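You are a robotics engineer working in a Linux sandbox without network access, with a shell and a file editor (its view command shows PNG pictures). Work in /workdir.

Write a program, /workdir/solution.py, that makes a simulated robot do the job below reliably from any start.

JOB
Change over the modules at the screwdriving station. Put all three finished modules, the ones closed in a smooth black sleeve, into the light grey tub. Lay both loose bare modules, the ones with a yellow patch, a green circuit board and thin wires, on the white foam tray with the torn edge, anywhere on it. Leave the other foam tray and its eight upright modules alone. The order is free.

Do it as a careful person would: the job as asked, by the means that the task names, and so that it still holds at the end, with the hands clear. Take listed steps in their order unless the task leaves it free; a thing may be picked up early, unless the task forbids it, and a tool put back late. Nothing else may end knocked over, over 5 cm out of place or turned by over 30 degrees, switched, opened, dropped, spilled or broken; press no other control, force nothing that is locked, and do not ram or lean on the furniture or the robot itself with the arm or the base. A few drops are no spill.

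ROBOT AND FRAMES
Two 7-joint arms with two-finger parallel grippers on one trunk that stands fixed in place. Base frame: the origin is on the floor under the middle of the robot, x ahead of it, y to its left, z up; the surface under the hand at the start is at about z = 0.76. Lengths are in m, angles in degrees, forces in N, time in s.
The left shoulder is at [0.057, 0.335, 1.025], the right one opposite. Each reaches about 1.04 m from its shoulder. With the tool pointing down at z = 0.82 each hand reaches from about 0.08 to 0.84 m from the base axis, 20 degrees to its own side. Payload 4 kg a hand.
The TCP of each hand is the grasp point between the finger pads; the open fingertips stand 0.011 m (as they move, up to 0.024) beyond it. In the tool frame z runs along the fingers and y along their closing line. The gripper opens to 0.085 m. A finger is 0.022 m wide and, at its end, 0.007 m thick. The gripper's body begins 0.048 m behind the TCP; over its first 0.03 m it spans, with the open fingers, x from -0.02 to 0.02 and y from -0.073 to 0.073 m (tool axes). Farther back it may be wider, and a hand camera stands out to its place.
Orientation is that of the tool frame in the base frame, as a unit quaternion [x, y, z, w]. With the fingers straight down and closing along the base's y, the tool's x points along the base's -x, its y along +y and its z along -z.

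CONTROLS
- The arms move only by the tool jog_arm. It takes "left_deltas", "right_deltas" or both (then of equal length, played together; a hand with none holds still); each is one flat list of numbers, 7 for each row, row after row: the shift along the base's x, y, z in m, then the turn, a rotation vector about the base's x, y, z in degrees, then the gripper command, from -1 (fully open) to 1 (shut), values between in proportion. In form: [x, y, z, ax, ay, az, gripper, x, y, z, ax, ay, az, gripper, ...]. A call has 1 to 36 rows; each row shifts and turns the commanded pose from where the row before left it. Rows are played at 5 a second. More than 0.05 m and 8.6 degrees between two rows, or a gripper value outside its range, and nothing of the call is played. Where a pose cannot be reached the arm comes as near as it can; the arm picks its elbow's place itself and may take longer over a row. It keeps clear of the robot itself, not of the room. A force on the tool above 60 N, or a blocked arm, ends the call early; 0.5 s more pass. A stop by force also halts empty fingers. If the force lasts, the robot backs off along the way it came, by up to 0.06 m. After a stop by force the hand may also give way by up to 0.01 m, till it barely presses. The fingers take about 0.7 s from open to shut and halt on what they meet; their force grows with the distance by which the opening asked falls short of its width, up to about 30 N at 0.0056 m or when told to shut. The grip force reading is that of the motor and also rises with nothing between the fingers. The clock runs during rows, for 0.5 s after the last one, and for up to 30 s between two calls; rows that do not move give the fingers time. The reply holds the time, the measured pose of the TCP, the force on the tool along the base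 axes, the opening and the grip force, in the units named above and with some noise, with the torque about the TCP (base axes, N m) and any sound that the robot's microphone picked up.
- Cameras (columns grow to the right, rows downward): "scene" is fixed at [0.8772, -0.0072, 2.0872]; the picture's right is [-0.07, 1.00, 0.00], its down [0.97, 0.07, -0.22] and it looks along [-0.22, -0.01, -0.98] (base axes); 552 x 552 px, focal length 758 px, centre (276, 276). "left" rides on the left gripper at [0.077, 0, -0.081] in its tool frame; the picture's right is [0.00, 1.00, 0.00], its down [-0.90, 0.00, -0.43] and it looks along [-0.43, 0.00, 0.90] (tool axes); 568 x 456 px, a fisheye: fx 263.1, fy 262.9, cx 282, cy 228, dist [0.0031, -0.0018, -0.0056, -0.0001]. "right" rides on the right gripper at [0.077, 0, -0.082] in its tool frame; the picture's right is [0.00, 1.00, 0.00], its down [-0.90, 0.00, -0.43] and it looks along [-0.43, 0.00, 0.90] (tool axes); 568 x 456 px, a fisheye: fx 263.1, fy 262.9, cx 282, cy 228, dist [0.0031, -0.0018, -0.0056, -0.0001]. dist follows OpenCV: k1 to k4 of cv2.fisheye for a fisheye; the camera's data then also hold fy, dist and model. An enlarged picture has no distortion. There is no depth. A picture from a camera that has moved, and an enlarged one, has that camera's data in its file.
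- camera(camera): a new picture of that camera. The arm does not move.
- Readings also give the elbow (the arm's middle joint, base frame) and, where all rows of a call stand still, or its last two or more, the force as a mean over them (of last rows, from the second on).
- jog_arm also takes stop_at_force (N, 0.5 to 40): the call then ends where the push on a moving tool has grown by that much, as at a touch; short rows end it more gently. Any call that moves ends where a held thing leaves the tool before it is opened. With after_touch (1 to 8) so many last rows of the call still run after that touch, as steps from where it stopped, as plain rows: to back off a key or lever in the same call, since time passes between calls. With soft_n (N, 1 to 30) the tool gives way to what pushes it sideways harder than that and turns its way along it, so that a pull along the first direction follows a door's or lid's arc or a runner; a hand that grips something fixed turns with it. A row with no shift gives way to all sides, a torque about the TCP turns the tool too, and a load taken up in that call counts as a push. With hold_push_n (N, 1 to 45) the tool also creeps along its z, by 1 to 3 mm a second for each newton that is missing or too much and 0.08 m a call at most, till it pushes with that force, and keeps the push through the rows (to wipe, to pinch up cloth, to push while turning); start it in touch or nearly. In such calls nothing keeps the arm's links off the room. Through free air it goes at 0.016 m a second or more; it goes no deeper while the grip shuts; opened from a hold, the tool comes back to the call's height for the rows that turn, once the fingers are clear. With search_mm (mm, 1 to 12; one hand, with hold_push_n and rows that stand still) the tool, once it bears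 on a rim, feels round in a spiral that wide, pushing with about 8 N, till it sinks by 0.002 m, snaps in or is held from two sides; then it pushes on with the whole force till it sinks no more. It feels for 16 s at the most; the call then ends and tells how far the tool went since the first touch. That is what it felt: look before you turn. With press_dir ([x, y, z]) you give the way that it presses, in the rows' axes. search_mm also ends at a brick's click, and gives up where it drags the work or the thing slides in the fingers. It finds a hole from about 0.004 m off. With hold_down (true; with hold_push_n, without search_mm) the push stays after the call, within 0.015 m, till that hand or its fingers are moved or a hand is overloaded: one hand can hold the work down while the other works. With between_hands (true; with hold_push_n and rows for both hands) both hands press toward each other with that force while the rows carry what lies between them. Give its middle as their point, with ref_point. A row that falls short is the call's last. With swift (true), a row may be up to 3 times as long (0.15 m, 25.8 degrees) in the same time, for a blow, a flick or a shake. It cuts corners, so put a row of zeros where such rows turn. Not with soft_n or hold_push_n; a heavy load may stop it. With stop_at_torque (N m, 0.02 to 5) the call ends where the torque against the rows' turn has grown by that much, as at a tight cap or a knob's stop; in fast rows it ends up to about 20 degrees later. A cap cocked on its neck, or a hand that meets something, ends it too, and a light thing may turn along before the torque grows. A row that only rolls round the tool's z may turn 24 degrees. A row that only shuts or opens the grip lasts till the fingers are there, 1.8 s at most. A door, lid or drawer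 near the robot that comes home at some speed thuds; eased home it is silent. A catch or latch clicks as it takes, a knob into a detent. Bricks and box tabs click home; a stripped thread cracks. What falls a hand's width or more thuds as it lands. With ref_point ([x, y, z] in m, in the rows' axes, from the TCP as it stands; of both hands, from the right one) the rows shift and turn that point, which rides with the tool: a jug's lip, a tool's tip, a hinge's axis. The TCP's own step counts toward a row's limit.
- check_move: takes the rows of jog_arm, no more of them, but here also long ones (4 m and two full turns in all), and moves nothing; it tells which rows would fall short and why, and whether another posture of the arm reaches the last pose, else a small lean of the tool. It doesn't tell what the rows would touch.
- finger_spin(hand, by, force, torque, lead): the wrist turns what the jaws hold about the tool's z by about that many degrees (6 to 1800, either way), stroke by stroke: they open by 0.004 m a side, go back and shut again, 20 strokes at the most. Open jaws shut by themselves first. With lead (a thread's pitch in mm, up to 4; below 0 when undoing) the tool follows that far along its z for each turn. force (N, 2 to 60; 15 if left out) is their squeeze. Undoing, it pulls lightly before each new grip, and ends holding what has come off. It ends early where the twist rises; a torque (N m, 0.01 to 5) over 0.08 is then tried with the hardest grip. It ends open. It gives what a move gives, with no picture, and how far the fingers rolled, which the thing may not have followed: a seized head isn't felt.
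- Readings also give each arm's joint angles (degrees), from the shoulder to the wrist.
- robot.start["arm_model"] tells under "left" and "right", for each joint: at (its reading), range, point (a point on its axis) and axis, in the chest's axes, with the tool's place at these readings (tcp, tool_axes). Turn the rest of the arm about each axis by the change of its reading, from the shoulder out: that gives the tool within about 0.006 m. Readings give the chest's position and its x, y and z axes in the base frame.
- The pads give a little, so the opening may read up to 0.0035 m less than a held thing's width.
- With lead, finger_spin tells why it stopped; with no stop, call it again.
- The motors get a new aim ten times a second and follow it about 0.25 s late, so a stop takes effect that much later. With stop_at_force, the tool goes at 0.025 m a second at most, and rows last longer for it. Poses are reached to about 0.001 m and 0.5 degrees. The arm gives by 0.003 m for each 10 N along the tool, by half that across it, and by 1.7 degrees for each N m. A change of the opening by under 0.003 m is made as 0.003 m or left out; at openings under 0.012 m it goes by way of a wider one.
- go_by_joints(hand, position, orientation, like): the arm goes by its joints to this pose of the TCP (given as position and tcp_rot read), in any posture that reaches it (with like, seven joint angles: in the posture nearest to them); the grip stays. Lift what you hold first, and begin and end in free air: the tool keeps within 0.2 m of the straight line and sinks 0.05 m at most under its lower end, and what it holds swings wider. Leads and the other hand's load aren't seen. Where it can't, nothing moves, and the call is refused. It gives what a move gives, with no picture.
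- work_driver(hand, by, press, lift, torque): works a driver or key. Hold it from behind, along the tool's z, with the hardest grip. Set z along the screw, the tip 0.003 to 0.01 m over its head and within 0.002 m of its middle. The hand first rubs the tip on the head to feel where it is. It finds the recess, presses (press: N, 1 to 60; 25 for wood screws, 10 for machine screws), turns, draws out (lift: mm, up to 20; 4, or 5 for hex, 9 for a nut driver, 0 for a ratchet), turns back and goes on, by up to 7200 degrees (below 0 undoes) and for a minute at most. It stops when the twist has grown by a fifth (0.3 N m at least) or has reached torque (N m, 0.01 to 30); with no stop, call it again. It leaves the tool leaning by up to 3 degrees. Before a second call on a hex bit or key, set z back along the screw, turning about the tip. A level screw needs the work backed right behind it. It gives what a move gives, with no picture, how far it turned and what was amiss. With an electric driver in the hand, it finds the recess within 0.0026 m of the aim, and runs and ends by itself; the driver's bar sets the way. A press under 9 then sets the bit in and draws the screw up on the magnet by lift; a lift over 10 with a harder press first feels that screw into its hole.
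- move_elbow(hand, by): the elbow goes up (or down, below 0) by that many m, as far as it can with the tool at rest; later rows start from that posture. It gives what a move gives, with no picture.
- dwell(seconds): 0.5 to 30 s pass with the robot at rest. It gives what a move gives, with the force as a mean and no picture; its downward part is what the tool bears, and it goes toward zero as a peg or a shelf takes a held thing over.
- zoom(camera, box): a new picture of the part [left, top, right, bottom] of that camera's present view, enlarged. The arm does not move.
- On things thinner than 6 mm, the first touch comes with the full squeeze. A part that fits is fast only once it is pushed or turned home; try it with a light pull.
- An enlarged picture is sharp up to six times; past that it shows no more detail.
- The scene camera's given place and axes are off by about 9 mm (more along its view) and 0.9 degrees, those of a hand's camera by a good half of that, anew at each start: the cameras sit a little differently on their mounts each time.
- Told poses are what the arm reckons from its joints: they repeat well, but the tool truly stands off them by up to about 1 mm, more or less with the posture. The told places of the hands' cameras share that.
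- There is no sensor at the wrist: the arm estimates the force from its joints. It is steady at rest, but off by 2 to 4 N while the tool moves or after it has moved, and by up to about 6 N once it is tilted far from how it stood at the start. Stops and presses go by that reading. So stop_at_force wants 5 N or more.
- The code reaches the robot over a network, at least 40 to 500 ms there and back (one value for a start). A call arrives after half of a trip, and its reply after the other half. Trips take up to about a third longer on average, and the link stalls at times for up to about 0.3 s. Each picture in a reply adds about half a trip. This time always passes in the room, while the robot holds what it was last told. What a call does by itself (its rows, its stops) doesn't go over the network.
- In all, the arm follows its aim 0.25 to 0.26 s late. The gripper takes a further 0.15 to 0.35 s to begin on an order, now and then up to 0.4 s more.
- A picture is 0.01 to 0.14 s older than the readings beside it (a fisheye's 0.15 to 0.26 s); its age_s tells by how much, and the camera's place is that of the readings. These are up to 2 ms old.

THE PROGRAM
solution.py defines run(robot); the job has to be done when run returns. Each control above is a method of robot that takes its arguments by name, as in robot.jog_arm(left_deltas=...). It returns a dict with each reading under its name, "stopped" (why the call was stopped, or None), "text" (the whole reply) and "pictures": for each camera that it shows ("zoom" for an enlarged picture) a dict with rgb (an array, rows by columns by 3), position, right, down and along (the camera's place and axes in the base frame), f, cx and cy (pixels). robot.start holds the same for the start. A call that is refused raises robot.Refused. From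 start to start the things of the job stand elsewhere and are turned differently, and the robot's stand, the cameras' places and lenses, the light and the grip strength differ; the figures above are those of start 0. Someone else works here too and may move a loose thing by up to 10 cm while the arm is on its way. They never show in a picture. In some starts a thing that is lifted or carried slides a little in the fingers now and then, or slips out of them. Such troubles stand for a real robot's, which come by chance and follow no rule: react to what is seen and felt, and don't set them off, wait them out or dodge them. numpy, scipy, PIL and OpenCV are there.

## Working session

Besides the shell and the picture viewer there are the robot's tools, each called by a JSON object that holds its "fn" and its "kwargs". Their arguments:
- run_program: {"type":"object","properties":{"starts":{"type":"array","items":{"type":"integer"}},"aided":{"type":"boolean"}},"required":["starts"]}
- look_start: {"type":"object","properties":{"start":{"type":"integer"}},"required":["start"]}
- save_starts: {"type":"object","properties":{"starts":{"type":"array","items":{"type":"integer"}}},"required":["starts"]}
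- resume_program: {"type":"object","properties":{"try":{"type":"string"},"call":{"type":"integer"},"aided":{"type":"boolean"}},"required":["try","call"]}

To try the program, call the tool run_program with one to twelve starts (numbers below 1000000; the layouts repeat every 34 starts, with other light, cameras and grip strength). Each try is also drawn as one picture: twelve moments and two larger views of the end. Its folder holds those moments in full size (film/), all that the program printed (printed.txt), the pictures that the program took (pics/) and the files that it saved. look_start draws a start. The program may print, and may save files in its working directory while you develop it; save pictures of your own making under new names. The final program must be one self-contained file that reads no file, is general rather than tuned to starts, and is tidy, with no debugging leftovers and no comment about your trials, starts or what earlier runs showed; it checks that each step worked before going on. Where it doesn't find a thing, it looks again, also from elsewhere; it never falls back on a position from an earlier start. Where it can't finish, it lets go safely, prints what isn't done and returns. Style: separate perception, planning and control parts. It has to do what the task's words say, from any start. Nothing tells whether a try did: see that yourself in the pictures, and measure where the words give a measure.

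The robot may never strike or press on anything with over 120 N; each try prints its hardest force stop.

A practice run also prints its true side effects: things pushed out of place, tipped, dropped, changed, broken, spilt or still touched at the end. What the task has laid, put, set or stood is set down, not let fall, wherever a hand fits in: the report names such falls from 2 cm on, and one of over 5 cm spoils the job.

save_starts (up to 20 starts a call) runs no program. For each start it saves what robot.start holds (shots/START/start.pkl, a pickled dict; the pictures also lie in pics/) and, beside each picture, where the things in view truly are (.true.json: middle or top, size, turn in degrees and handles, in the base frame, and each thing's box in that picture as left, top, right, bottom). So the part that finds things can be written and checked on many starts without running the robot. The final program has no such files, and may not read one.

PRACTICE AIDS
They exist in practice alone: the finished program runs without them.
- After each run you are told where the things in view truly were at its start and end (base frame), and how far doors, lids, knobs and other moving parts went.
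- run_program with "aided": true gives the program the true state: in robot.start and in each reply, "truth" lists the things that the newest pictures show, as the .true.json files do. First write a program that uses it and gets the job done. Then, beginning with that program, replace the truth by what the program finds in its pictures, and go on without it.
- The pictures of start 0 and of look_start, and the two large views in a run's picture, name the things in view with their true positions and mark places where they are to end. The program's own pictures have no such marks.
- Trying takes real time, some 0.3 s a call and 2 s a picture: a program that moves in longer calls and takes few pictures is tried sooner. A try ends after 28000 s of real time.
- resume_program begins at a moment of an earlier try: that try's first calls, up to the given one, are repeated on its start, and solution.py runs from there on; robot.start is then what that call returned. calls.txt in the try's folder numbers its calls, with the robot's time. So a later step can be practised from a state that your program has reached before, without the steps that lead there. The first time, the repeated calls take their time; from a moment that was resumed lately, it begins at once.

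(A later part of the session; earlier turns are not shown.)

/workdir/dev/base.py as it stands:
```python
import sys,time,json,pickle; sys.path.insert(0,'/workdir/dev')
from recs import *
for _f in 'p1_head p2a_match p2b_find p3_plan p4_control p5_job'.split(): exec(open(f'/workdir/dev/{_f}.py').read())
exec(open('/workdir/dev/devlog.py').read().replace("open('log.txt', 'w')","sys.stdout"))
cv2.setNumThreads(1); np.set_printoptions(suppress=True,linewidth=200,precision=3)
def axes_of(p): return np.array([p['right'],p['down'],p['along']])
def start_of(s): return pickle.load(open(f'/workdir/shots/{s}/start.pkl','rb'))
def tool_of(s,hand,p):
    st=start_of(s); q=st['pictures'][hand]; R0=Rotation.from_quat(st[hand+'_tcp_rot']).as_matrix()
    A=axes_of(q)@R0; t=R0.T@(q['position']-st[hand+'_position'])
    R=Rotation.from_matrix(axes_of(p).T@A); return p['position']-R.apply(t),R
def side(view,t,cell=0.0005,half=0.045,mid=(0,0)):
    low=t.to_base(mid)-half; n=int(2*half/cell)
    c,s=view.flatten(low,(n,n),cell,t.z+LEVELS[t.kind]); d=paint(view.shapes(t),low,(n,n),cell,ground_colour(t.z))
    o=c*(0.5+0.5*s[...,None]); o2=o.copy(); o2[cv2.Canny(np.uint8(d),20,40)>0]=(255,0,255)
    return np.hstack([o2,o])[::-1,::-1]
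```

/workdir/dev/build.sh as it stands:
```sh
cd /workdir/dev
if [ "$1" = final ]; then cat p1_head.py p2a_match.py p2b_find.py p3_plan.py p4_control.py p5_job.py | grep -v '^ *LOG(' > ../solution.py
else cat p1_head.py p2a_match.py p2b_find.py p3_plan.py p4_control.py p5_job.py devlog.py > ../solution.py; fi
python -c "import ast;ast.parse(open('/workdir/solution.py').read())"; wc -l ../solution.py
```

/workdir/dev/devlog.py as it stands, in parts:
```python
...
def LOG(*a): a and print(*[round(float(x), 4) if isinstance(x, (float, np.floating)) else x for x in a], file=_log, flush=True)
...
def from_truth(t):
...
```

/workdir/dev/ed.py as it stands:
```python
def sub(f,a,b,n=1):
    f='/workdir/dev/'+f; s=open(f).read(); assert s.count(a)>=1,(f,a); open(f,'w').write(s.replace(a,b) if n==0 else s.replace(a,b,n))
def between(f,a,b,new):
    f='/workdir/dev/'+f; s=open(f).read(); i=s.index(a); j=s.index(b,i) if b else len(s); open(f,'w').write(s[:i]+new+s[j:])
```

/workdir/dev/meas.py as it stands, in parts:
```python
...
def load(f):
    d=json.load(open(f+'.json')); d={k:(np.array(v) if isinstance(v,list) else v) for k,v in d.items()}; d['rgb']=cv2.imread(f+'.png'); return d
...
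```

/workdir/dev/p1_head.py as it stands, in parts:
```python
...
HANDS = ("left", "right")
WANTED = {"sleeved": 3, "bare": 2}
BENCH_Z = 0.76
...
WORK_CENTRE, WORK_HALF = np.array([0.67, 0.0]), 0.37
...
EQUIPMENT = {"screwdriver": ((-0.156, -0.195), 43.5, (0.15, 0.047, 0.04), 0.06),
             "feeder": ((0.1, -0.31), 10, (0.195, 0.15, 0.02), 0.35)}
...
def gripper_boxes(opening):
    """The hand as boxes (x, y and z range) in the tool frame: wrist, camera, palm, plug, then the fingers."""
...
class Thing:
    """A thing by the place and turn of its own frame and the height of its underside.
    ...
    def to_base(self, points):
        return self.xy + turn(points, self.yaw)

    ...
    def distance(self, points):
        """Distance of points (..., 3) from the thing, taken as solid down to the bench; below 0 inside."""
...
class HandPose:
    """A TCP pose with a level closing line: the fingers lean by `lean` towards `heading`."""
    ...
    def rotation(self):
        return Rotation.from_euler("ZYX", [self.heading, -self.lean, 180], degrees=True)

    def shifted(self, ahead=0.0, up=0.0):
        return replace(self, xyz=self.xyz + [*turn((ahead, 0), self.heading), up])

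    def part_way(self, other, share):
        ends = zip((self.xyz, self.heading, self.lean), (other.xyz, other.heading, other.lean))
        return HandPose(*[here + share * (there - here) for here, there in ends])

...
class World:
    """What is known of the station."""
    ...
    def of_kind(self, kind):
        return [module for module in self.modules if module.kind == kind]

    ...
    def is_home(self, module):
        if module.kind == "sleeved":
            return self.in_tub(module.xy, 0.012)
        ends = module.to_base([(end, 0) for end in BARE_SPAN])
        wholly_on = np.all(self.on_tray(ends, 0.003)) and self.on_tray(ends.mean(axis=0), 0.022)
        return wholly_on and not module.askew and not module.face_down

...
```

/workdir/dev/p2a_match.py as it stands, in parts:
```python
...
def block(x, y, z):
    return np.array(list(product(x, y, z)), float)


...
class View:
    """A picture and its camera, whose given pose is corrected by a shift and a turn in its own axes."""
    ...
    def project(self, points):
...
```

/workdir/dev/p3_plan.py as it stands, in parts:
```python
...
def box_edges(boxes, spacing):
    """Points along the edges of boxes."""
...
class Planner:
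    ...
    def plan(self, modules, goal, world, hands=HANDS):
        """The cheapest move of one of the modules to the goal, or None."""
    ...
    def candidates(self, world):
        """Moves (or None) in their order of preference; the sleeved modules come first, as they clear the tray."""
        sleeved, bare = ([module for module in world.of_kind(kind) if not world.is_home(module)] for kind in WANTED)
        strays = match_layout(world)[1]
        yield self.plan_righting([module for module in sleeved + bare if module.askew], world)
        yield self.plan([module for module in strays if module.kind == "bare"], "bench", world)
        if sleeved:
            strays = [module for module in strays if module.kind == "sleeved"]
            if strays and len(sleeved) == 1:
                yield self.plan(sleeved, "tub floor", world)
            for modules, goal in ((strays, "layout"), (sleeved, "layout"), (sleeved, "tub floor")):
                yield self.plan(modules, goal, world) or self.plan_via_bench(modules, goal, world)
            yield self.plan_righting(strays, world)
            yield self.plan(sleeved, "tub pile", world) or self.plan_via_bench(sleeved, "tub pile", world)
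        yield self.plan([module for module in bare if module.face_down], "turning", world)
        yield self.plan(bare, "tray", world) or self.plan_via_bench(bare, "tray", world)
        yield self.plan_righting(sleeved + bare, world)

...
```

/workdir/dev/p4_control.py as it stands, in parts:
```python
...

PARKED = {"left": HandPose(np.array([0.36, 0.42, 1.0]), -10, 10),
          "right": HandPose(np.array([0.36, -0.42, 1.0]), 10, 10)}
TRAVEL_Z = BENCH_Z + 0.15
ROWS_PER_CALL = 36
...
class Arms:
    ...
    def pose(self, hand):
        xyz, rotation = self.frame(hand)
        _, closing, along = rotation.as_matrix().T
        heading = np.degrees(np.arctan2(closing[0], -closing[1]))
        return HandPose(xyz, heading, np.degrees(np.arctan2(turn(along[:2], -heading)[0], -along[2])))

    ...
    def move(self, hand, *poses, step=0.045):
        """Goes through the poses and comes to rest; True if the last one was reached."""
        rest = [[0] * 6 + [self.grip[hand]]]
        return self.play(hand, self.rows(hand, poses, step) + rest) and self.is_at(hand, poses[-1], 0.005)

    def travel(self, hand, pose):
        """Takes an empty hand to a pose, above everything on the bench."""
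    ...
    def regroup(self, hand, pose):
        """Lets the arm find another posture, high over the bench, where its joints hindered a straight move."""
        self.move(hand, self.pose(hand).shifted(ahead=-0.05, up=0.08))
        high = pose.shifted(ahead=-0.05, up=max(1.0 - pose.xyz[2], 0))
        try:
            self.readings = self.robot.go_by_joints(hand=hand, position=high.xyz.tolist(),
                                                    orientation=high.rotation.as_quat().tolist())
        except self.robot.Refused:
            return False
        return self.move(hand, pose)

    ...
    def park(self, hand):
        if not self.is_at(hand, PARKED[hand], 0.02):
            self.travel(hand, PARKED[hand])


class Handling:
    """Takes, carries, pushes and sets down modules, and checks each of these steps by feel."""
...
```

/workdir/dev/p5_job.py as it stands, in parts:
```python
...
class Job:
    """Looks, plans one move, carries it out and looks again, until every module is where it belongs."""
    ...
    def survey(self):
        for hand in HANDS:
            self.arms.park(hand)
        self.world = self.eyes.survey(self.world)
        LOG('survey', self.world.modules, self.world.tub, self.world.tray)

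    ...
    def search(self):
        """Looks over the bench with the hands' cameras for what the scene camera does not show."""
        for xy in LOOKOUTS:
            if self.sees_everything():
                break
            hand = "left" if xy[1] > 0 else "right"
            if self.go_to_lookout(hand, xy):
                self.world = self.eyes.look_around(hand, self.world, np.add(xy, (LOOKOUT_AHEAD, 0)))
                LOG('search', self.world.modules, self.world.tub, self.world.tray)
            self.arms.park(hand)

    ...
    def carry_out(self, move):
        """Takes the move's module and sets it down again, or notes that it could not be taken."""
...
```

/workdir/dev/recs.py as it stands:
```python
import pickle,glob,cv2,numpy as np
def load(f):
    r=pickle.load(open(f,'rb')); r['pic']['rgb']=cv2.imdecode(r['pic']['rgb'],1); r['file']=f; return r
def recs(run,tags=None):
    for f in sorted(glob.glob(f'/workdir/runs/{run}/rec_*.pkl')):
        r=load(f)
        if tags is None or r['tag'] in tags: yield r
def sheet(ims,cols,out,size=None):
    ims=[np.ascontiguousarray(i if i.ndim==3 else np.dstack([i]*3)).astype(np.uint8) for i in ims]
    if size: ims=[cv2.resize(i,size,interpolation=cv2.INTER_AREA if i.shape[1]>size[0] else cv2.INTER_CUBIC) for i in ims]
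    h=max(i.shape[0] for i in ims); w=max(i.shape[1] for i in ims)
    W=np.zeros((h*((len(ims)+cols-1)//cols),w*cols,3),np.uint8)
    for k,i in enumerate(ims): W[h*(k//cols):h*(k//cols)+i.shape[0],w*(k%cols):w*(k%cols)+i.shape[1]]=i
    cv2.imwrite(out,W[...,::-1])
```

```bash
cd /workdir && mkdir -p bak3 && cp dev/p*.py bak3/ && cat dev/ed.py && python - <<'E'
exec(open('/workdir/dev/ed.py').read())
import os; os.chdir('/workdir/dev')
sub('p4_control.py','''PARKED = {"left": HandPose(np.array([0.36, 0.42, 1.0]), -10, 10),
          "right": HandPose(np.array([0.36, -0.42, 1.0]), 10, 10)}
''','''# Parked hands are out of the scene camera's way, and far enough out that the upper arms do not stand upright.
PARKED = {"left": HandPose(np.array([0.47, 0.47, 0.97]), 0, 0),
          "right": HandPose(np.array([0.47, -0.47, 0.97]), 0, 0)}
# Joint angles of an arm that has room to move in every direction.
EASY_POSTURE = (0, 30, 0, 90, 0, 55, 0)
''')
sub('p4_control.py','''        """Lets the arm find another posture, high over the bench, where its joints hindered a straight move."""
        self.move(hand, self.pose(hand).shifted(ahead=-0.05, up=0.08))
        high = pose.shifted(ahead=-0.05, up=max(1.0 - pose.xyz[2], 0))
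        try:
            self.readings = self.robot.go_by_joints(hand=hand, position=high.xyz.tolist(),
                                                    orientation=high.rotation.as_quat().tolist())
''','''        """Goes to a pose by way of an easy posture, high over the bench, where the joints hinder straight moves."""
        self.move(hand, self.pose(hand).shifted(ahead=-0.05, up=0.08))
        high = pose.shifted(ahead=-0.03, up=max(1.0 - pose.xyz[2], 0))
        try:
            self.readings = self.robot.go_by_joints(hand=hand, position=high.xyz.tolist(), like=list(EASY_POSTURE),
                                                    orientation=high.rotation.as_quat().tolist())
            LOG('REGROUP', hand, self.readings[hand + "_joint angles"])
''')
sub('p4_control.py','''            self.travel(hand, PARKED[hand])
''','''            self.travel(hand, PARKED[hand])
        if np.abs(np.subtract(self.readings[hand + "_joint angles"], EASY_POSTURE)).max() > 100:
            self.regroup(hand, PARKED[hand])
''')
sub('p3_plan.py','''        yield self.plan(bare, "tray", world) or''','''        bare = [module for module in bare if not world.is_home(replace(module, face_down=False))]
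        yield self.plan(bare, "tray", world) or''')
sub('p5_job.py','''hand = "left" if xy[1] > 0 else "right"''','''hand = "right" if xy[1] > 0 else "left"''')
E
python - <<'E'
import pickle,numpy as np
for s in range(20):
    st=pickle.load(open(f'/workdir/shots/{s}/start.pkl','rb'))
    print(s,st['left_position'],np.round(st['left_joint angles']).astype(int).tolist(),st['right_position'],np.round(st['right_joint angles']).astype(int).tolist())
E
```

```text
def sub(f,a,b,n=1):
    f='/workdir/dev/'+f; s=open(f).read(); assert s.count(a)>=1,(f,a); open(f,'w').write(s.replace(a,b) if n==0 else s.replace(a,b,n))
def between(f,a,b,new):
    f='/workdir/dev/'+f; s=open(f).read(); i=s.index(a); j=s.index(b,i) if b else len(s); open(f,'w').write(s[:i]+new+s[j:])
0 [0.4177, 0.1915, 1.091] [-28, 23, -73, 86, 22, 87, 136] [0.4715, -0.2688, 1.0668] [-36, 30, -73, 84, 29, 87, 144]
1 [0.4444, 0.1193, 1.0792] [11, 20, -26, 79, 8, 84, 144] [0.4327, -0.3271, 1.0572] [122, -39, 80, 96, 39, 91, 137]
2 [0.4993, 0.2139, 1.0482] [-17, 28, -52, 80, 22, 82, 146] [0.4945, -0.2249, 1.0407] [-18, 27, -49, 82, 20, 80, 148]
3 [0.4311, 0.1595, 1.0812] [-4, 17, -40, 84, 11, 83, 144] [0.4722, -0.2692, 1.0092] [-37, 35, -74, 92, 34, 79, 138]
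4 [0.4374, 0.1411, 1.1073] [4, 18, -32, 77, 9, 88, 145] [0.4883, -0.2386, 1.0665] [-26, 30, -64, 80, 27, 86, 144]
5 [0.4528, 0.08, 1.0717] [20, 23, -20, 75, 8, 84, 141] [0.4758, -0.2626, 1.0259] [-34, 33, -71, 89, 31, 81, 141]
6 [0.4367, 0.1443, 1.0563] [-2, 20, -39, 85, 12, 79, 142] [0.418, -0.1908, 1.1094] [-20, 17, -56, 83, 14, 88, 145]
7 [0.5171, 0.1662, 1.0301] [-3, 30, -39, 76, 18, 80, 145] [0.4668, -0.2777, 1.0688] [-30, 22, -54, 85, 17, 82, 156]
8 [0.4248, 0.175, 1.1031] [-2, 14, -32, 82, 7, 86, 150] [0.4148, -0.6439, 1.0119] [-36, 24, 9, 82, -4, 74, -135]
9 [0.4931, 0.2287, 1.0118] [-25, 34, -64, 86, 30, 79, 139] [0.5015, -0.2101, 1.0217] [-17, 30, -52, 83, 24, 79, 144]
10 [0.5007, 0.2126, 1.0236] [-18, 31, -55, 83, 25, 79, 143] [0.4138, -0.2004, 1.0737] [-13, 13, -42, 90, 9, 80, 151]
11 [0.4396, 0.135, 1.0723] [1, 20, -37, 82, 12, 82, 142] [0.4394, -0.3197, 1.0588] [-51, 35, -89, 91, 35, 88, 142]
12 [0.4478, 0.1048, 1.0648] [14, 21, -24, 79, 8, 82, 142] [0.4883, -0.394, 1.022] [37, 31, 73, 91, -30, 81, -142]
13 [0.5396, 0.0633, 1.0651] [19, 36, -22, 55, 13, 91, 143] [0.4696, -0.2743, 1.0351] [-38, 32, -74, 89, 31, 82, 142]
14 [0.4318, 0.1578, 1.0982] [-3, 17, -39, 81, 11, 86, 145] [0.4086, -0.2105, 1.0918] [-32, 18, -68, 88, 17, 85, 143]
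15 [0.4917, 0.232, 1.0458] [-18, 26, -48, 82, 19, 80, 150] [0.4679, -0.2762, 1.0224] [-38, 34, -75, 91, 33, 81, 140]
16 [0.4296, 0.1642, 1.0689] [-6, 17, -40, 86, 11, 81, 145] [0.5067, -0.2951, 1.0507] [-37, 40, -79, 80, 39, 90, 141]
17 [0.4194, 0.1886, 1.0861] [-28, 24, -73, 86, 23, 87, 135] [0.4119, -0.2041, 1.1044] [-32, 21, -74, 85, 20, 89, 139]
18 [0.518, 0.1628, 1.0284] [-4, 31, -41, 76, 20, 80, 144] [0.42, -0.345, 1.0906] [115, -33, 80, 93, 33, 93, 145]
19 [0.4292, 0.1633, 1.0993] [-4, 16, -39, 81, 10, 86, 146] [0.5104, -0.3642, 1.0248] [38, 32, 70, 86, -30, 82, -147]
```

View /workdir/runs/019_start44/film.png

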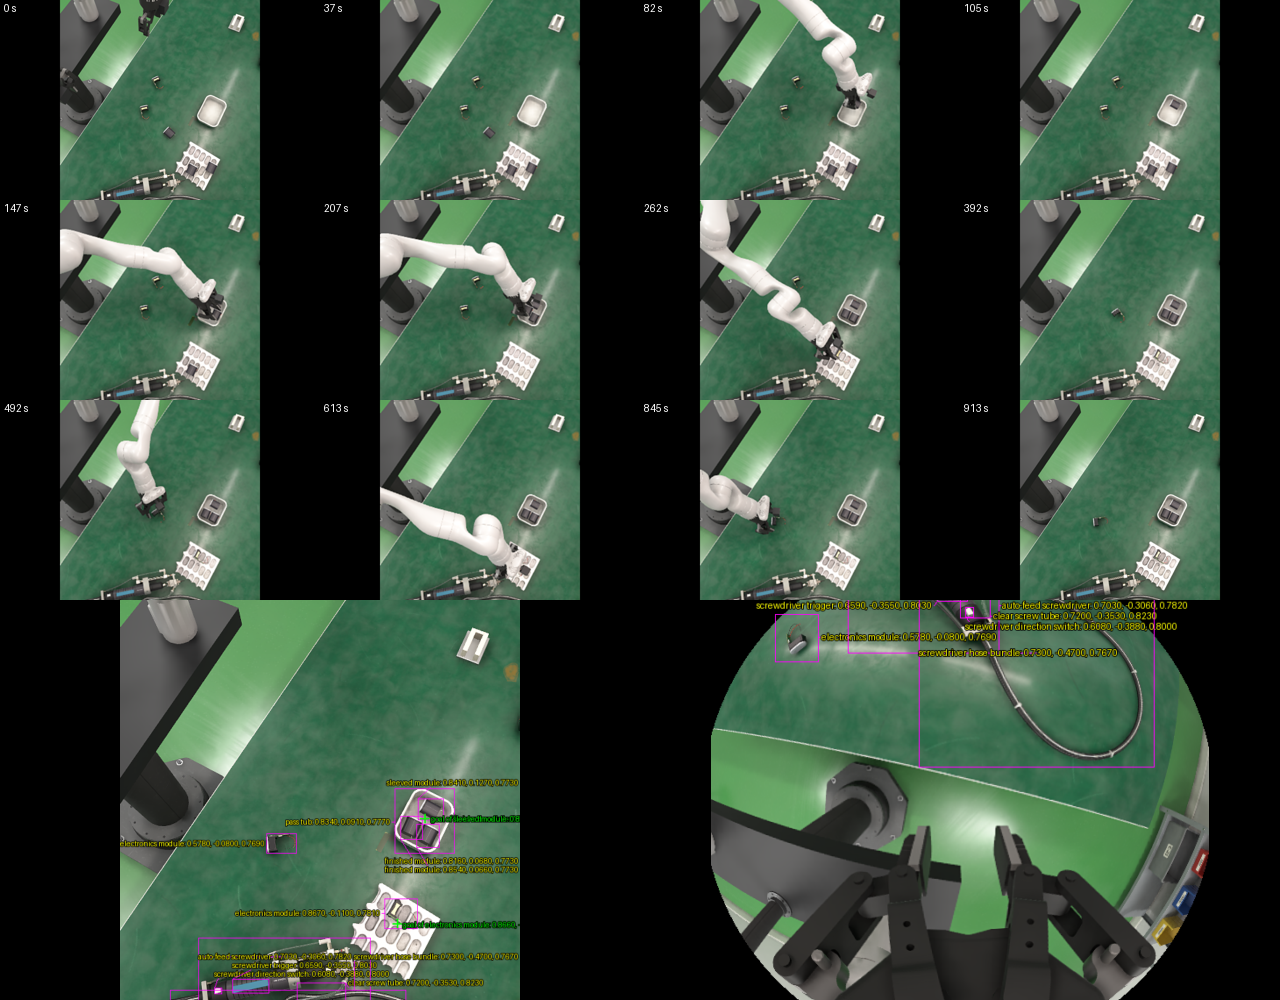

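```bash
cd /workdir && cat > /tmp/t.py <<'E'
exec(open('/workdir/dev/base.py').read())
ims=[]
for s in (1,8,12,18):
    st=start_of(s); v=View(st['pictures']['scene'],np.zeros(6)); im=st['pictures']['scene']['rgb'].copy()
    for h in HANDS:
        p=PARKED[h]
        for b in gripper_boxes(0.085):
            cv2.polylines(im,[cv2.convexHull(np.int32(v.project(p.xyz+p.rotation.apply(block(*b)))))],True,(255,0,255),1)
    cv2.polylines(im,[cv2.convexHull(np.int32(v.project(block((-WORK_HALF,WORK_HALF),(-WORK_HALF,WORK_HALF),(0,))+(*WORK_CENTRE,BENCH_Z))))],True,(255,255,0),1)
    ims.append(im)
cv2.imwrite('/workdir/dev/o.png',np.vstack([np.hstack(ims[:2]),np.hstack(ims[2:])])[...,::-1])
E
python /tmp/t.py
```

```text
(no output)
```

View /workdir/dev/o.png

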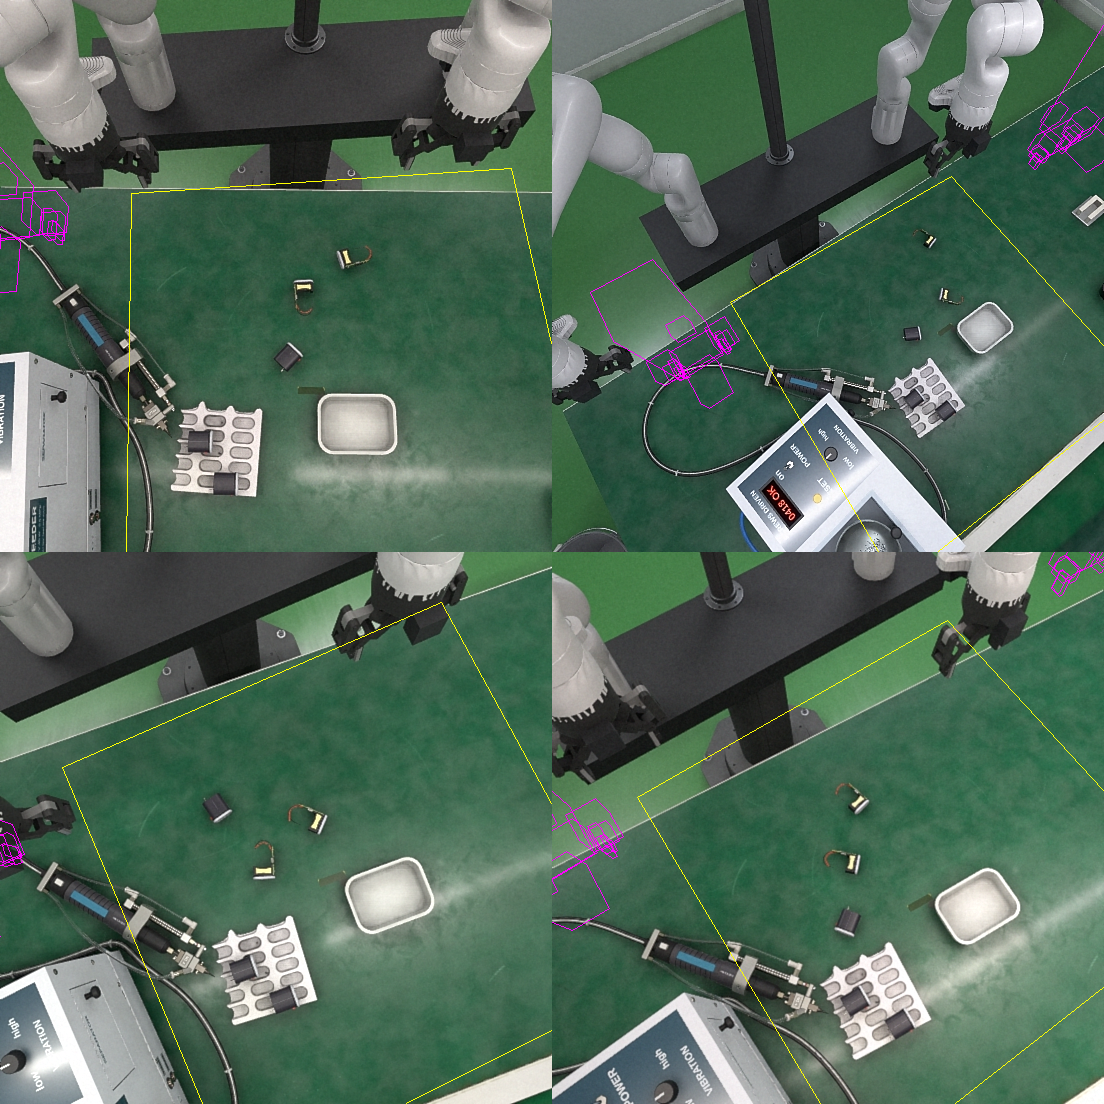

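```bash
cd /workdir && cat > /tmp/t.py <<'E'
exec(open('/workdir/dev/base.py').read())
def world_of(s):
    T=from_truth(json.load(open(f'/workdir/shots/{s}/pics/000_scene.true.json')))
    w=World([t for t in T if t.kind=='tub'][0],[t for t in T if t.kind=='tray'][0],[t for t in T if t.kind in WANTED])
    w.equipment=[Thing(k,w.tray.to_base(m),w.tray.yaw+y) for k,(m,y,_,_) in EQUIPMENT.items()]; return w
pts=box_edges(gripper_boxes(0.07),0.02)
parks=[HandPose(np.array(p),h,l) for p,h,l in (((0.36,-0.42,1.0),10,10),((0.47,-0.47,0.97),0,0),((0.40,-0.45,0.95),0,-10),((0.36,-0.44,0.95),0,-20),((0.36,-0.42,0.95),0,-15))]
for p in parks:
    wr=p.xyz-p.rotation.apply((0,0,0.3095))-(0.058,-0.335,1.025); d=np.linalg.norm(wr)
    print('j2',np.degrees(np.arccos(wr[2]/d)-np.arccos((0.42**2+d*d-0.315**2)/(0.84*d))).round())
for s in range(20):
    w=world_of(s); o=[]
    for p in parks:
        g=9
        for xy in [m.xy for m in w.modules]+[w.tray.to_base((-0.02,-0.027))]:
            for lean in (24,45):
                q=HandPose(np.array([*xy,TRAVEL_Z]),0,lean).shifted(ahead=-0.05)
                for a in np.linspace(0,1,21):
                    r=p.part_way(q,a); g=min(g,w.equipment[1].distance(r.xyz+r.rotation.apply(pts)).min())
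        o.append(round(g*1000))
    print(s,o,np.round(start_of(s)['pictures']['scene']['position'],2))
E
python /tmp/t.py
```

```text
j2 -2.0
j2 21.0
j2 20.0
j2 22.0
j2 18.0
0 [54, 4, 30, 40, 48] [ 0.88 -0.01  2.09]
1 [42, -16, 18, 31, 41] [ 0.8  -0.13  1.73]
2 [17, -42, -19, -5, 1] [ 0.73 -0.14  1.73]
3 [49, 7, 34, 43, 48] [ 0.56 -0.18  1.73]
4 [47, -8, 20, 33, 42] [ 0.76 -0.06  1.75]
5 [50, 16, 39, 45, 50] [ 0.71 -0.39  1.68]
6 [43, -18, 12, 25, 36] [ 0.68 -0.01  1.78]
7 [45, -13, 17, 30, 40] [ 0.52 -0.27  1.75]
8 [24, -36, -9, -2, 9] [ 0.77 -0.37  1.86]
9 [40, -18, 8, 19, 29] [0.84 0.04 1.72]
10 [37, -14, 10, 22, 32] [ 0.74 -0.01  1.77]
11 [51, 23, 40, 46, 51] [ 0.8  -0.16  1.75]
12 [36, -26, 3, 16, 30] [ 0.69 -0.14  1.72]
13 [35, -28, 3, 16, 31] [ 0.65 -0.13  1.75]
14 [54, 3, 30, 42, 50] [ 0.7  -0.06  1.78]
15 [44, -16, 9, 22, 31] [ 0.93 -0.04  1.68]
16 [37, -19, 6, 17, 28] [ 0.76 -0.19  1.73]
17 [22, -39, -18, -7, 4] [0.41 0.06 1.77]
18 [49, 10, 37, 44, 49] [ 0.84 -0.3   1.71]
19 [37, -12, 14, 25, 36] [ 0.83 -0.08  1.71]
```

```bash
cd /workdir && sed -i 's/^parks=.*/parks=[HandPose(np.array(p),h,l) for p,h,l in (((0.36,-0.42,1.0),10,10),((0.30,-0.38,0.95),0,-25),((0.30,-0.36,0.95),0,-30),((0.30,-0.34,0.95),0,-30))]/' /tmp/t.py && cat >> /tmp/t.py <<'E'
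# shadow of the parked arms on the bench as the scene camera sees it
im=np.zeros((500,600),np.float32)
for s in range(20):
    c=np.array(start_of(s)['pictures']['scene']['position']); one=np.zeros((500,600),np.uint8)
    for sg in (1,-1):
        p=HandPose(np.array((0.30,sg*0.36,0.95)),0,-30)
        for b in gripper_boxes(0.085):
            q=p.xyz+p.rotation.apply(block(*b)); g=c[:2]+(q[:,:2]-c[:2])*((c[2]-0.77)/(c[2]-q[:,2:]))
            cv2.fillConvexPoly(one,cv2.convexHull(np.int32(np.c_[300+500*g[:,1],500*(g[:,0]-0.1)])),1)
    im+=one
o=cv2.cvtColor(np.uint8(np.where(im>0,60+im*9,0)),cv2.COLOR_GRAY2BGR)
for s in range(20):
    for m in world_of(s).modules: cv2.circle(o,(int(300+500*m.xy[1]),int(500*(m.xy[0]-0.1))),3,(0,255,0),-1)
cv2.rectangle(o,(115,100),(485,470),(0,255,255)); cv2.imwrite('/workdir/dev/o.png',o)
E
python /tmp/t.py | cut -c1-26 | tr '\n' ';'
```

```text
j2 -2.0;j2 18.0;j2 21.0;j2 21.0;0 [54, 62, 65, 67] [ 0.88 ;1 [42, 54, 58, 62] [ 0.8  ;2 [17, 31, 35, 44] [ 0.73 ;3 [49, 60, 62, 65] [ 0.56 ;4 [47, 58, 61, 64] [ 0.76 ;5 [50, 60, 64, 67] [ 0.71 ;6 [43, 53, 57, 60] [ 0.68 ;7 [45, 55, 59, 62] [ 0.52 ;8 [24, 38, 43, 50] [ 0.77 ;9 [40, 51, 54, 57] [0.84 0;10 [37, 48, 51, 55] [ 0.74;11 [51, 61, 64, 68] [ 0.8 ;12 [36, 50, 54, 58] [ 0.69;13 [35, 49, 53, 58] [ 0.65;14 [54, 63, 66, 69] [ 0.7 ;15 [44, 54, 59, 62] [ 0.93;16 [37, 48, 51, 55] [ 0.76;17 [22, 35, 41, 48] [0.41 ;18 [49, 60, 63, 66] [ 0.84;19 [37, 49, 52, 56] [ 0.83;
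```

View /workdir/dev/o.png

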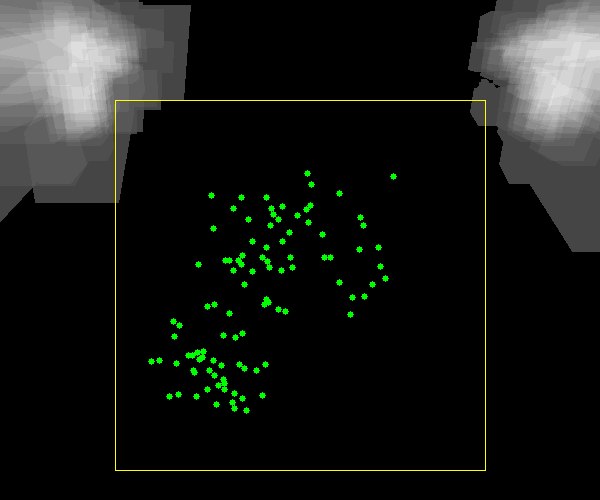

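```bash
cd /workdir && python - <<'E'
exec(open('/workdir/dev/ed.py').read())
between('p4_control.py','# Parked hands are','# Joint angles of an arm','''# Parked hands are out of the scene camera's way. They lean inward, which keeps the shoulder's axes from lining up.
PARKED = {"left": HandPose(np.array([0.3, 0.36, 0.95]), 0, -30),
          "right": HandPose(np.array([0.3, -0.36, 0.95]), 0, -30)}
''')
open('/workdir/dev/devlog.py','a').write('''
FLIP = 1
_next = Job.next_move
def next_move(self):
    global FLIP, spots_for
    if FLIP:
        FLIP = 0
        move = self.planner.plan(self.world.of_kind('bare'), 'turning', self.world)
        LOG('FLIPPING', move and move.module)
        if move:
            self.carry_out(move); self.survey()
            keep = spots_for; yaw = int(self.world.tub.xy[0] * 1e6) % 6 * 30
            spots_for = lambda goal, world: [s for s in keep(goal, world) if s[1] == yaw]
            move = self.planner.plan([m for m in self.world.modules if m.face_down], 'bench', self.world)
            if move: self.carry_out(move); self.survey()
            spots_for = keep
    return _next(self)
Job.next_move = next_move
''')
E
bash dev/build.sh; cat dev/brief.py
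```

```text
1416 ../solution.py
import sys,re
for d in sys.argv[1:]:
    L=open(d+'/log.txt').read().splitlines(); mv=[l for l in L if l.startswith('move')]
    S=[re.findall(r'(sleeved|bare|tub|tray)\([^)]*L([\d.]+)\)',l) for l in L if l.startswith('survey')]
    low={k:min(float(v) for s in S for kk,v in s if kk==k) for k in('sleeved','bare','tub','tray')}
    ap=[]
    for i,l in enumerate(L):
        if l.startswith('move'):
            m=re.match(r'move (\w+)\(([-\d.]+),([-\d.]+)',l); f=next((x for x in L[i:] if x.startswith('found')),'')
            c=[float(q[3]) for q in re.findall(r'(\w+)\(([-\d.]+),([-\d.]+),[^)]*L([\d.]+)\)',f) if q[0]==m[1] and abs(float(q[1])-float(m[2]))<.02 and abs(float(q[2])-float(m[3]))<.02]
            ap.append(max(c,default=0))
    odd=[l[:70] for l in L if l.startswith(('PICK','search','DROP')) or l.startswith('lumps') and l!='lumps []' or l.startswith('   stopped') and 'as much as' not in l]
    print(d[5:],'moves',len(mv),'counts',{len(s) for s in S},'low',list(low.values()),'close',ap,'touch',[round(1000*float(l.split()[1]),1) for l in L if l.startswith('touch')],'spot',[round(float(l.split()[-3]),1) for l in L if l.startswith('spot')],odd)
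```

{"fn": "run_program", "kwargs": {"starts": [52,53,69,70,76,80], "aided": true}}

```text
start 52: the program ran to its end; ended at 688 s after 256 calls; force stops 0; side effects: none; picture: runs/024_start52/film.png
truly, at the start (base frame, m): finished module middle [0.826, -0.251, 0.783], turned -94.0 degrees; pass tub middle [0.812, 0.011, 0.777], turned -94.0 degrees; finished module middle [0.893, -0.211, 0.783], turned -94.0 degrees; sleeved module middle [0.71, -0.181, 0.769], turned 125.0 degrees; electronics module middle [0.519, -0.048, 0.769], turned -168.0 degrees; torn foam tray top [0.842, -0.218, 0.774], turned -97.0 degrees; electronics module middle [0.614, -0.133, 0.769], turned -135.0 degrees; screwdriver direction switch middle [0.582, -0.462, 0.8], slid to -0.004 (shut -0.004, open 0.004); screwdriver trigger middle [0.633, -0.429, 0.803], turned to -0.0 degrees (shut 0.0, open 3.0); clear screw tube middle [0.694, -0.429, 0.823]; auto-feed screwdriver middle [0.677, -0.381, 0.782], turned -144.0 degrees; separator door middle [0.811, -0.417, 0.974], turned to 0.0 degrees (shut 0.0, open 110.0); vibration dial middle [0.798, -0.484, 1.068], turned to -0.0 degrees (shut -110.0, open 110.0)
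truly, at the end (base frame, m): finished module middle [0.79, -0.011, 0.773], turned -93.0 degrees; pass tub middle [0.812, 0.011, 0.777], turned -94.0 degrees; finished module middle [0.83, -0.013, 0.773], turned -94.0 degrees; sleeved module middle [0.813, 0.049, 0.773], turned 173.0 degrees; electronics module middle [0.837, -0.249, 0.783], turned 174.0 degrees; torn foam tray top [0.842, -0.218, 0.774], turned -97.0 degrees; electronics module middle [0.844, -0.188, 0.783], turned -7.0 degrees; screwdriver direction switch middle [0.582, -0.462, 0.8], slid to -0.004 (shut -0.004, open 0.004); screwdriver trigger middle [0.633, -0.429, 0.803], turned to -0.0 degrees (shut 0.0, open 3.0); auto-feed screwdriver middle [0.677, -0.381, 0.782], turned -144.0 degrees; clear screw tube middle [0.694, -0.429, 0.823]
truly, parts that move: screwdriver direction switch slides from -4 (shut) to 4 (open) mm: -4 at the start, -4 to -4 on the way, -4 at the end; screwdriver trigger turns from 0 (shut) to 3 (open) degrees: -0 at the start, -0 to -0 on the way, -0 at the end; separator door turns from 0 (shut) to 110 (open) degrees: 0 at the start, 0 to 0 on the way, 0 at the end; vibration dial turns from -110 (shut) to 110 (open) degrees: -0 at the start, -0 to -0 on the way, -0 at the end; manual feed button slides from 0 (shut) to 2 (open) mm: -0 at the start, -0 to -0 on the way, -0 at the end; change bit button slides from 0 (shut) to 2 (open) mm: -0 at the start, -0 to -0 on the way, -0 at the end
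The sleeved module slipped out of the left hand; looking for it.
The sleeved module slipped out of the right hand; looking for it.
Done: three modules in the tub, two on the tray.
cpu 271

start 53: the program ran to its end; ended at 797 s after 269 calls; force stops 0; side effects: none; picture: runs/024_start53/film.png
truly, at the start (base frame, m): finished module middle [0.811, -0.226, 0.783], turned -96.0 degrees; pass tub middle [0.807, 0.036, 0.777], turned -96.0 degrees; finished module middle [0.879, -0.189, 0.783], turned -96.0 degrees; sleeved module middle [0.623, -0.127, 0.769], turned -64.0 degrees; electronics module middle [0.698, 0.084, 0.769], turned -84.0 degrees; torn foam tray top [0.828, -0.194, 0.774], turned -99.0 degrees; electronics module middle [0.55, -0.061, 0.769], turned -21.0 degrees; screwdriver direction switch middle [0.559, -0.429, 0.8], slid to -0.004 (shut -0.004, open 0.004); screwdriver trigger middle [0.612, -0.398, 0.803], turned to -0.0 degrees (shut 0.0, open 3.0); clear screw tube middle [0.673, -0.399, 0.823]; auto-feed screwdriver middle [0.658, -0.351, 0.782], turned -146.0 degrees; vibration dial middle [0.775, -0.458, 1.068], turned to -0.0 degrees (shut -110.0, open 110.0); separator door middle [0.79, -0.392, 0.974], turned to 0.0 degrees (shut 0.0, open 110.0); tape strip middle [0.743, -0.031, 0.76], turned -96.0 degrees
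truly, at the end (base frame, m): finished module middle [0.785, 0.017, 0.773], turned -96.0 degrees; pass tub middle [0.806, 0.038, 0.777], turned -97.0 degrees; finished module middle [0.824, 0.013, 0.773], turned -97.0 degrees; sleeved module middle [0.812, 0.074, 0.773], turned -8.0 degrees; electronics module middle [0.824, -0.224, 0.783], turned 171.0 degrees; torn foam tray top [0.828, -0.194, 0.774], turned -99.0 degrees; electronics module middle [0.831, -0.164, 0.783], turned -9.0 degrees; screwdriver direction switch middle [0.559, -0.429, 0.8], slid to -0.004 (shut -0.004, open 0.004); screwdriver trigger middle [0.612, -0.398, 0.803], turned to -0.0 degrees (shut 0.0, open 3.0); auto-feed screwdriver middle [0.658, -0.351, 0.782], turned -146.0 degrees; clear screw tube middle [0.673, -0.399, 0.823]; screwdriver hose bundle middle [0.677, -0.516, 0.767]
truly, parts that move: screwdriver direction switch slides from -4 (shut) to 4 (open) mm: -4 at the start, -4 to -4 on the way, -4 at the end; screwdriver trigger turns from 0 (shut) to 3 (open) degrees: -0 at the start, -0 to -0 on the way, -0 at the end; vibration dial turns from -110 (shut) to 110 (open) degrees: -0 at the start, -0 to -0 on the way, -0 at the end; separator door turns from 0 (shut) to 110 (open) degrees: 0 at the start, 0 to 0 on the way, 0 at the end; change bit button slides from 0 (shut) to 2 (open) mm: -0 at the start, -0 to -0 on the way, -0 at the end; manual feed button slides from 0 (shut) to 2 (open) mm: -0 at the start, -0 to -0 on the way, -0 at the end
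The bare module slipped out of the left hand; looking for it.
The bare module slipped out of the right hand; looking for it.
Done: three modules in the tub, two on the tray.
cpu 317

start 69: the program ran to its end; ended at 648 s after 241 calls; force stops 0; side effects: none; picture: runs/024_start69/film.png
truly, at the start (base frame, m): finished module middle [0.773, -0.255, 0.783], turned -95.0 degrees; pass tub middle [0.765, 0.008, 0.777], turned -95.0 degrees; finished module middle [0.841, -0.216, 0.783], turned -95.0 degrees; sleeved module middle [0.645, -0.098, 0.769], turned -48.0 degrees; electronics module middle [0.465, 0.044, 0.769], turned 102.0 degrees; torn foam tray top [0.79, -0.222, 0.774], turned -98.0 degrees; electronics module middle [0.539, -0.057, 0.769], turned -1.0 degrees; screwdriver direction switch middle [0.525, -0.461, 0.8], slid to -0.004 (shut -0.004, open 0.004); screwdriver trigger middle [0.577, -0.429, 0.803], turned to -0.0 degrees (shut 0.0, open 3.0); clear screw tube middle [0.638, -0.43, 0.823]; auto-feed screwdriver middle [0.622, -0.382, 0.782], turned -145.0 degrees; separator door middle [0.755, -0.421, 0.974], turned to 0.0 degrees (shut 0.0, open 110.0); feeder power switch middle [0.709, -0.555, 1.075], turned to 24.0 degrees (shut -24.0, open 24.0); tape strip middle [0.703, -0.06, 0.76], turned -95.0 degrees; counter reset button middle [0.778, -0.548, 1.062], slid to -0.0 (shut 0.0, open 0.002); screwdriver hose bundle middle [0.644, -0.547, 0.767]
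truly, at the end (base frame, m): finished module middle [0.746, -0.014, 0.773], turned -93.0 degrees; pass tub middle [0.765, 0.008, 0.777], turned -95.0 degrees; finished module middle [0.784, -0.017, 0.773], turned -95.0 degrees; sleeved module middle [0.772, 0.046, 0.773], turned -7.0 degrees; electronics module middle [0.782, -0.253, 0.783], turned -9.0 degrees; torn foam tray top [0.79, -0.222, 0.774], turned -98.0 degrees; electronics module middle [0.793, -0.192, 0.783], turned -8.0 degrees; screwdriver direction switch middle [0.525, -0.461, 0.8], slid to -0.004 (shut -0.004, open 0.004); screwdriver trigger middle [0.577, -0.429, 0.803], turned to -0.0 degrees (shut 0.0, open 3.0); auto-feed screwdriver middle [0.622, -0.382, 0.782], turned -145.0 degrees; clear screw tube middle [0.638, -0.43, 0.823]; screwdriver hose bundle middle [0.644, -0.547, 0.767]
truly, parts that move: screwdriver direction switch slides from -4 (shut) to 4 (open) mm: -4 at the start, -4 to -4 on the way, -4 at the end; screwdriver trigger turns from 0 (shut) to 3 (open) degrees: -0 at the start, -0 to -0 on the way, -0 at the end; separator door turns from 0 (shut) to 110 (open) degrees: 0 at the start, 0 to 0 on the way, 0 at the end; feeder power switch turns from -24 (shut) to 24 (open) degrees: 24 at the start, 24 to 24 on the way, 24 at the end; counter reset button slides from 0 (shut) to 2 (open) mm: -0 at the start, -0 to -0 on the way, -0 at the end; manual feed button slides from 0 (shut) to 2 (open) mm: -0 at the start, -0 to -0 on the way, -0 at the end; change bit button slides from 0 (shut) to 2 (open) mm: -0 at the start, -0 to -0 on the way, -0 at the end
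Done: three modules in the tub, two on the tray.
cpu 225

start 70: the program ran to its end; ended at 399 s after 134 calls; force stops 0; side effects: none; picture: runs/024_start70/film.png
truly, at the start (base frame, m): finished module middle [0.775, -0.133, 0.783], turned -91.0 degrees; pass tub middle [0.75, 0.129, 0.777], turned -91.0 degrees; finished module middle [0.84, -0.09, 0.783], turned -91.0 degrees; sleeved module middle [0.491, -0.066, 0.769], turned 154.0 degrees; electronics module middle [0.491, 0.099, 0.769], turned 77.0 degrees; torn foam tray top [0.789, -0.099, 0.774], turned -95.0 degrees; electronics module middle [0.593, 0.048, 0.769], turned -176.0 degrees; screwdriver trigger middle [0.59, -0.319, 0.803], turned to -0.0 degrees (shut 0.0, open 3.0); screwdriver direction switch middle [0.54, -0.355, 0.8], slid to -0.004 (shut -0.004, open 0.004); clear screw tube middle [0.651, -0.316, 0.823]; auto-feed screwdriver middle [0.632, -0.269, 0.782], turned -141.0 degrees; separator door middle [0.767, -0.299, 0.974], turned to 0.0 degrees (shut 0.0, open 110.0); vibration dial middle [0.757, -0.367, 1.068], turned to -0.0 degrees (shut -110.0, open 110.0); screwdriver hose bundle middle [0.664, -0.432, 0.767]; torn foam tray middle [0.784, -0.1, 0.767], turned -95.0 degrees; screw feeder middle [0.862, -0.414, 0.91], turned -175.0 degrees
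truly, at the end (base frame, m): finished module middle [0.728, 0.11, 0.773], turned -92.0 degrees; pass tub middle [0.748, 0.132, 0.777], turned -93.0 degrees; finished module middle [0.769, 0.107, 0.773], turned -88.0 degrees; sleeved module middle [0.747, 0.168, 0.773], turned 175.0 degrees; electronics module middle [0.789, -0.069, 0.781], turned -5.0 degrees; torn foam tray top [0.789, -0.099, 0.774], turned -95.0 degrees; electronics module middle [0.785, -0.131, 0.783], turned 176.0 degrees; screwdriver direction switch middle [0.54, -0.355, 0.8], slid to -0.004 (shut -0.004, open 0.004); screwdriver trigger middle [0.59, -0.319, 0.803], turned to -0.0 degrees (shut 0.0, open 3.0); auto-feed screwdriver middle [0.632, -0.269, 0.782], turned -141.0 degrees; clear screw tube middle [0.651, -0.316, 0.823]; screwdriver hose bundle middle [0.664, -0.432, 0.767]
truly, parts that move: screwdriver trigger turns from 0 (shut) to 3 (open) degrees: -0 at the start, -0 to -0 on the way, -0 at the end; screwdriver direction switch slides from -4 (shut) to 4 (open) mm: -4 at the start, -4 to -4 on the way, -4 at the end; separator door turns from 0 (shut) to 110 (open) degrees: 0 at the start, 0 to 0 on the way, 0 at the end; vibration dial turns from -110 (shut) to 110 (open) degrees: -0 at the start, -0 to -0 on the way, -0 at the end; manual feed button slides from 0 (shut) to 2 (open) mm: -0 at the start, -0 to -0 on the way, -0 at the end; change bit button slides from 0 (shut) to 2 (open) mm: -0 at the start, -0 to -0 on the way, -0 at the end
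Done: three modules in the tub, two on the tray.
cpu 154

start 76: the program ran to its end; ended at 483 s after 149 calls; force stops 0; side effects: none; picture: runs/024_start76/film.png
truly, at the start (base frame, m): finished module middle [0.767, -0.119, 0.783], turned -88.0 degrees; pass tub middle [0.726, 0.141, 0.777], turned -88.0 degrees; finished module middle [0.83, -0.072, 0.783], turned -88.0 degrees; sleeved module middle [0.634, -0.019, 0.769], turned -117.0 degrees; electronics module middle [0.433, 0.181, 0.769], turned -161.0 degrees; torn foam tray top [0.78, -0.084, 0.774], turned -91.0 degrees; electronics module middle [0.615, 0.134, 0.769], turned 41.0 degrees; tape strip middle [0.673, 0.066, 0.76], turned -88.0 degrees; screwdriver direction switch middle [0.547, -0.354, 0.8], slid to -0.004 (shut -0.004, open 0.004); feeder power switch middle [0.741, -0.425, 1.075], turned to 24.0 degrees (shut -24.0, open 24.0)
truly, at the end (base frame, m): finished module middle [0.708, 0.117, 0.773], turned -88.0 degrees; pass tub middle [0.727, 0.141, 0.777], turned -88.0 degrees; finished module middle [0.747, 0.118, 0.773], turned -88.0 degrees; sleeved module middle [0.723, 0.179, 0.773], turned 180.0 degrees; electronics module middle [0.774, -0.115, 0.783], turned -1.0 degrees; torn foam tray top [0.78, -0.084, 0.774], turned -91.0 degrees; electronics module middle [0.779, -0.053, 0.781], turned -1.0 degrees; screwdriver trigger middle [0.595, -0.316, 0.803], turned to -0.0 degrees (shut 0.0, open 3.0); auto-feed screwdriver middle [0.633, -0.264, 0.782], turned -138.0 degrees; clear screw tube middle [0.655, -0.309, 0.823]; screwdriver hose bundle middle [0.676, -0.424, 0.767]
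truly, parts that move: screwdriver direction switch slides from -4 (shut) to 4 (open) mm: -4 at the start, -4 to -4 on the way, -4 at the end; feeder power switch turns from -24 (shut) to 24 (open) degrees: 24 at the start, 24 to 24 on the way, 24 at the end; screwdriver trigger turns from 0 (shut) to 3 (open) degrees: -0 at the start, -0 to -0 on the way, -0 at the end; separator door turns from 0 (shut) to 110 (open) degrees: 0 at the start, 0 to 0 on the way, 0 at the end; vibration dial turns from -110 (shut) to 110 (open) degrees: -0 at the start, -0 to -0 on the way, -0 at the end; change bit button slides from 0 (shut) to 2 (open) mm: -0 at the start, -0 to -0 on the way, -0 at the end; manual feed button slides from 0 (shut) to 2 (open) mm: -0 at the start, -0 to -0 on the way, -0 at the end
The bare module slipped out of the left hand; looking for it.
Done: three modules in the tub, two on the tray.
cpu 176

start 80: the program ran to its end; ended at 728 s after 262 calls; force stops 0; side effects: none; picture: runs/024_start80/film.png
truly, at the start (base frame, m): finished module middle [0.75, -0.244, 0.783], turned -94.0 degrees; pass tub middle [0.739, 0.018, 0.777], turned -94.0 degrees; finished module middle [0.818, -0.205, 0.783], turned -94.0 degrees; sleeved module middle [0.487, -0.178, 0.769], turned -169.0 degrees; electronics module middle [0.568, -0.048, 0.769], turned -137.0 degrees; torn foam tray top [0.766, -0.211, 0.774], turned -98.0 degrees; electronics module middle [0.601, -0.141, 0.769], turned 158.0 degrees; separator door middle [0.734, -0.41, 0.974], turned to 0.0 degrees (shut 0.0, open 110.0); vibration dial middle [0.721, -0.477, 1.068], turned to -0.0 degrees (shut -110.0, open 110.0); screwdriver trigger middle [0.556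, -0.421, 0.803], turned to -0.0 degrees (shut 0.0, open 3.0); clear screw tube middle [0.617, -0.421, 0.823]; screwdriver direction switch middle [0.504, -0.453, 0.8], slid to -0.004 (shut -0.004, open 0.004); tape strip middle [0.677, -0.05, 0.76], turned -95.0 degrees; auto-feed screwdriver middle [0.601, -0.373, 0.782], turned -144.0 degrees; screwdriver hose bundle middle [0.625, -0.537, 0.767]; torn foam tray middle [0.761, -0.211, 0.767], turned -98.0 degrees
truly, at the end (base frame, m): finished module middle [0.718, -0.001, 0.773], turned -95.0 degrees; pass tub middle [0.739, 0.02, 0.777], turned -96.0 degrees; finished module middle [0.759, -0.005, 0.773], turned -94.0 degrees; sleeved module middle [0.741, 0.058, 0.773], turned 171.0 degrees; electronics module middle [0.768, -0.179, 0.781], turned -8.0 degrees; torn foam tray top [0.767, -0.211, 0.774], turned -98.0 degrees; electronics module middle [0.762, -0.24, 0.783], turned 174.0 degrees; screwdriver direction switch middle [0.504, -0.453, 0.8], slid to -0.004 (shut -0.004, open 0.004); screwdriver trigger middle [0.556, -0.421, 0.803], turned to -0.0 degrees (shut 0.0, open 3.0); auto-feed screwdriver middle [0.601, -0.373, 0.782], turned -144.0 degrees; clear screw tube middle [0.617, -0.421, 0.823]; screwdriver hose bundle middle [0.625, -0.537, 0.767]; separator door middle [0.734, -0.41, 0.974], turned to 0.0 degrees (shut 0.0, open 110.0)
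truly, parts that move: separator door turns from 0 (shut) to 110 (open) degrees: 0 at the start, 0 to 0 on the way, 0 at the end; vibration dial turns from -110 (shut) to 110 (open) degrees: -0 at the start, -0 to -0 on the way, -0 at the end; screwdriver trigger turns from 0 (shut) to 3 (open) degrees: -0 at the start, -0 to -0 on the way, -0 at the end; screwdriver direction switch slides from -4 (shut) to 4 (open) mm: -4 at the start, -4 to -4 on the way, -4 at the end; manual feed button slides from 0 (shut) to 2 (open) mm: -0 at the start, -0 to -0 on the way, -0 at the end; change bit button slides from 0 (shut) to 2 (open) mm: -0 at the start, -0 to -0 on the way, -0 at the end
The sleeved module slipped out of the right hand; looking for it.
The bare module slipped out of the left hand; looking for it.
Done: three modules in the tub, two on the tray.
cpu 282
```

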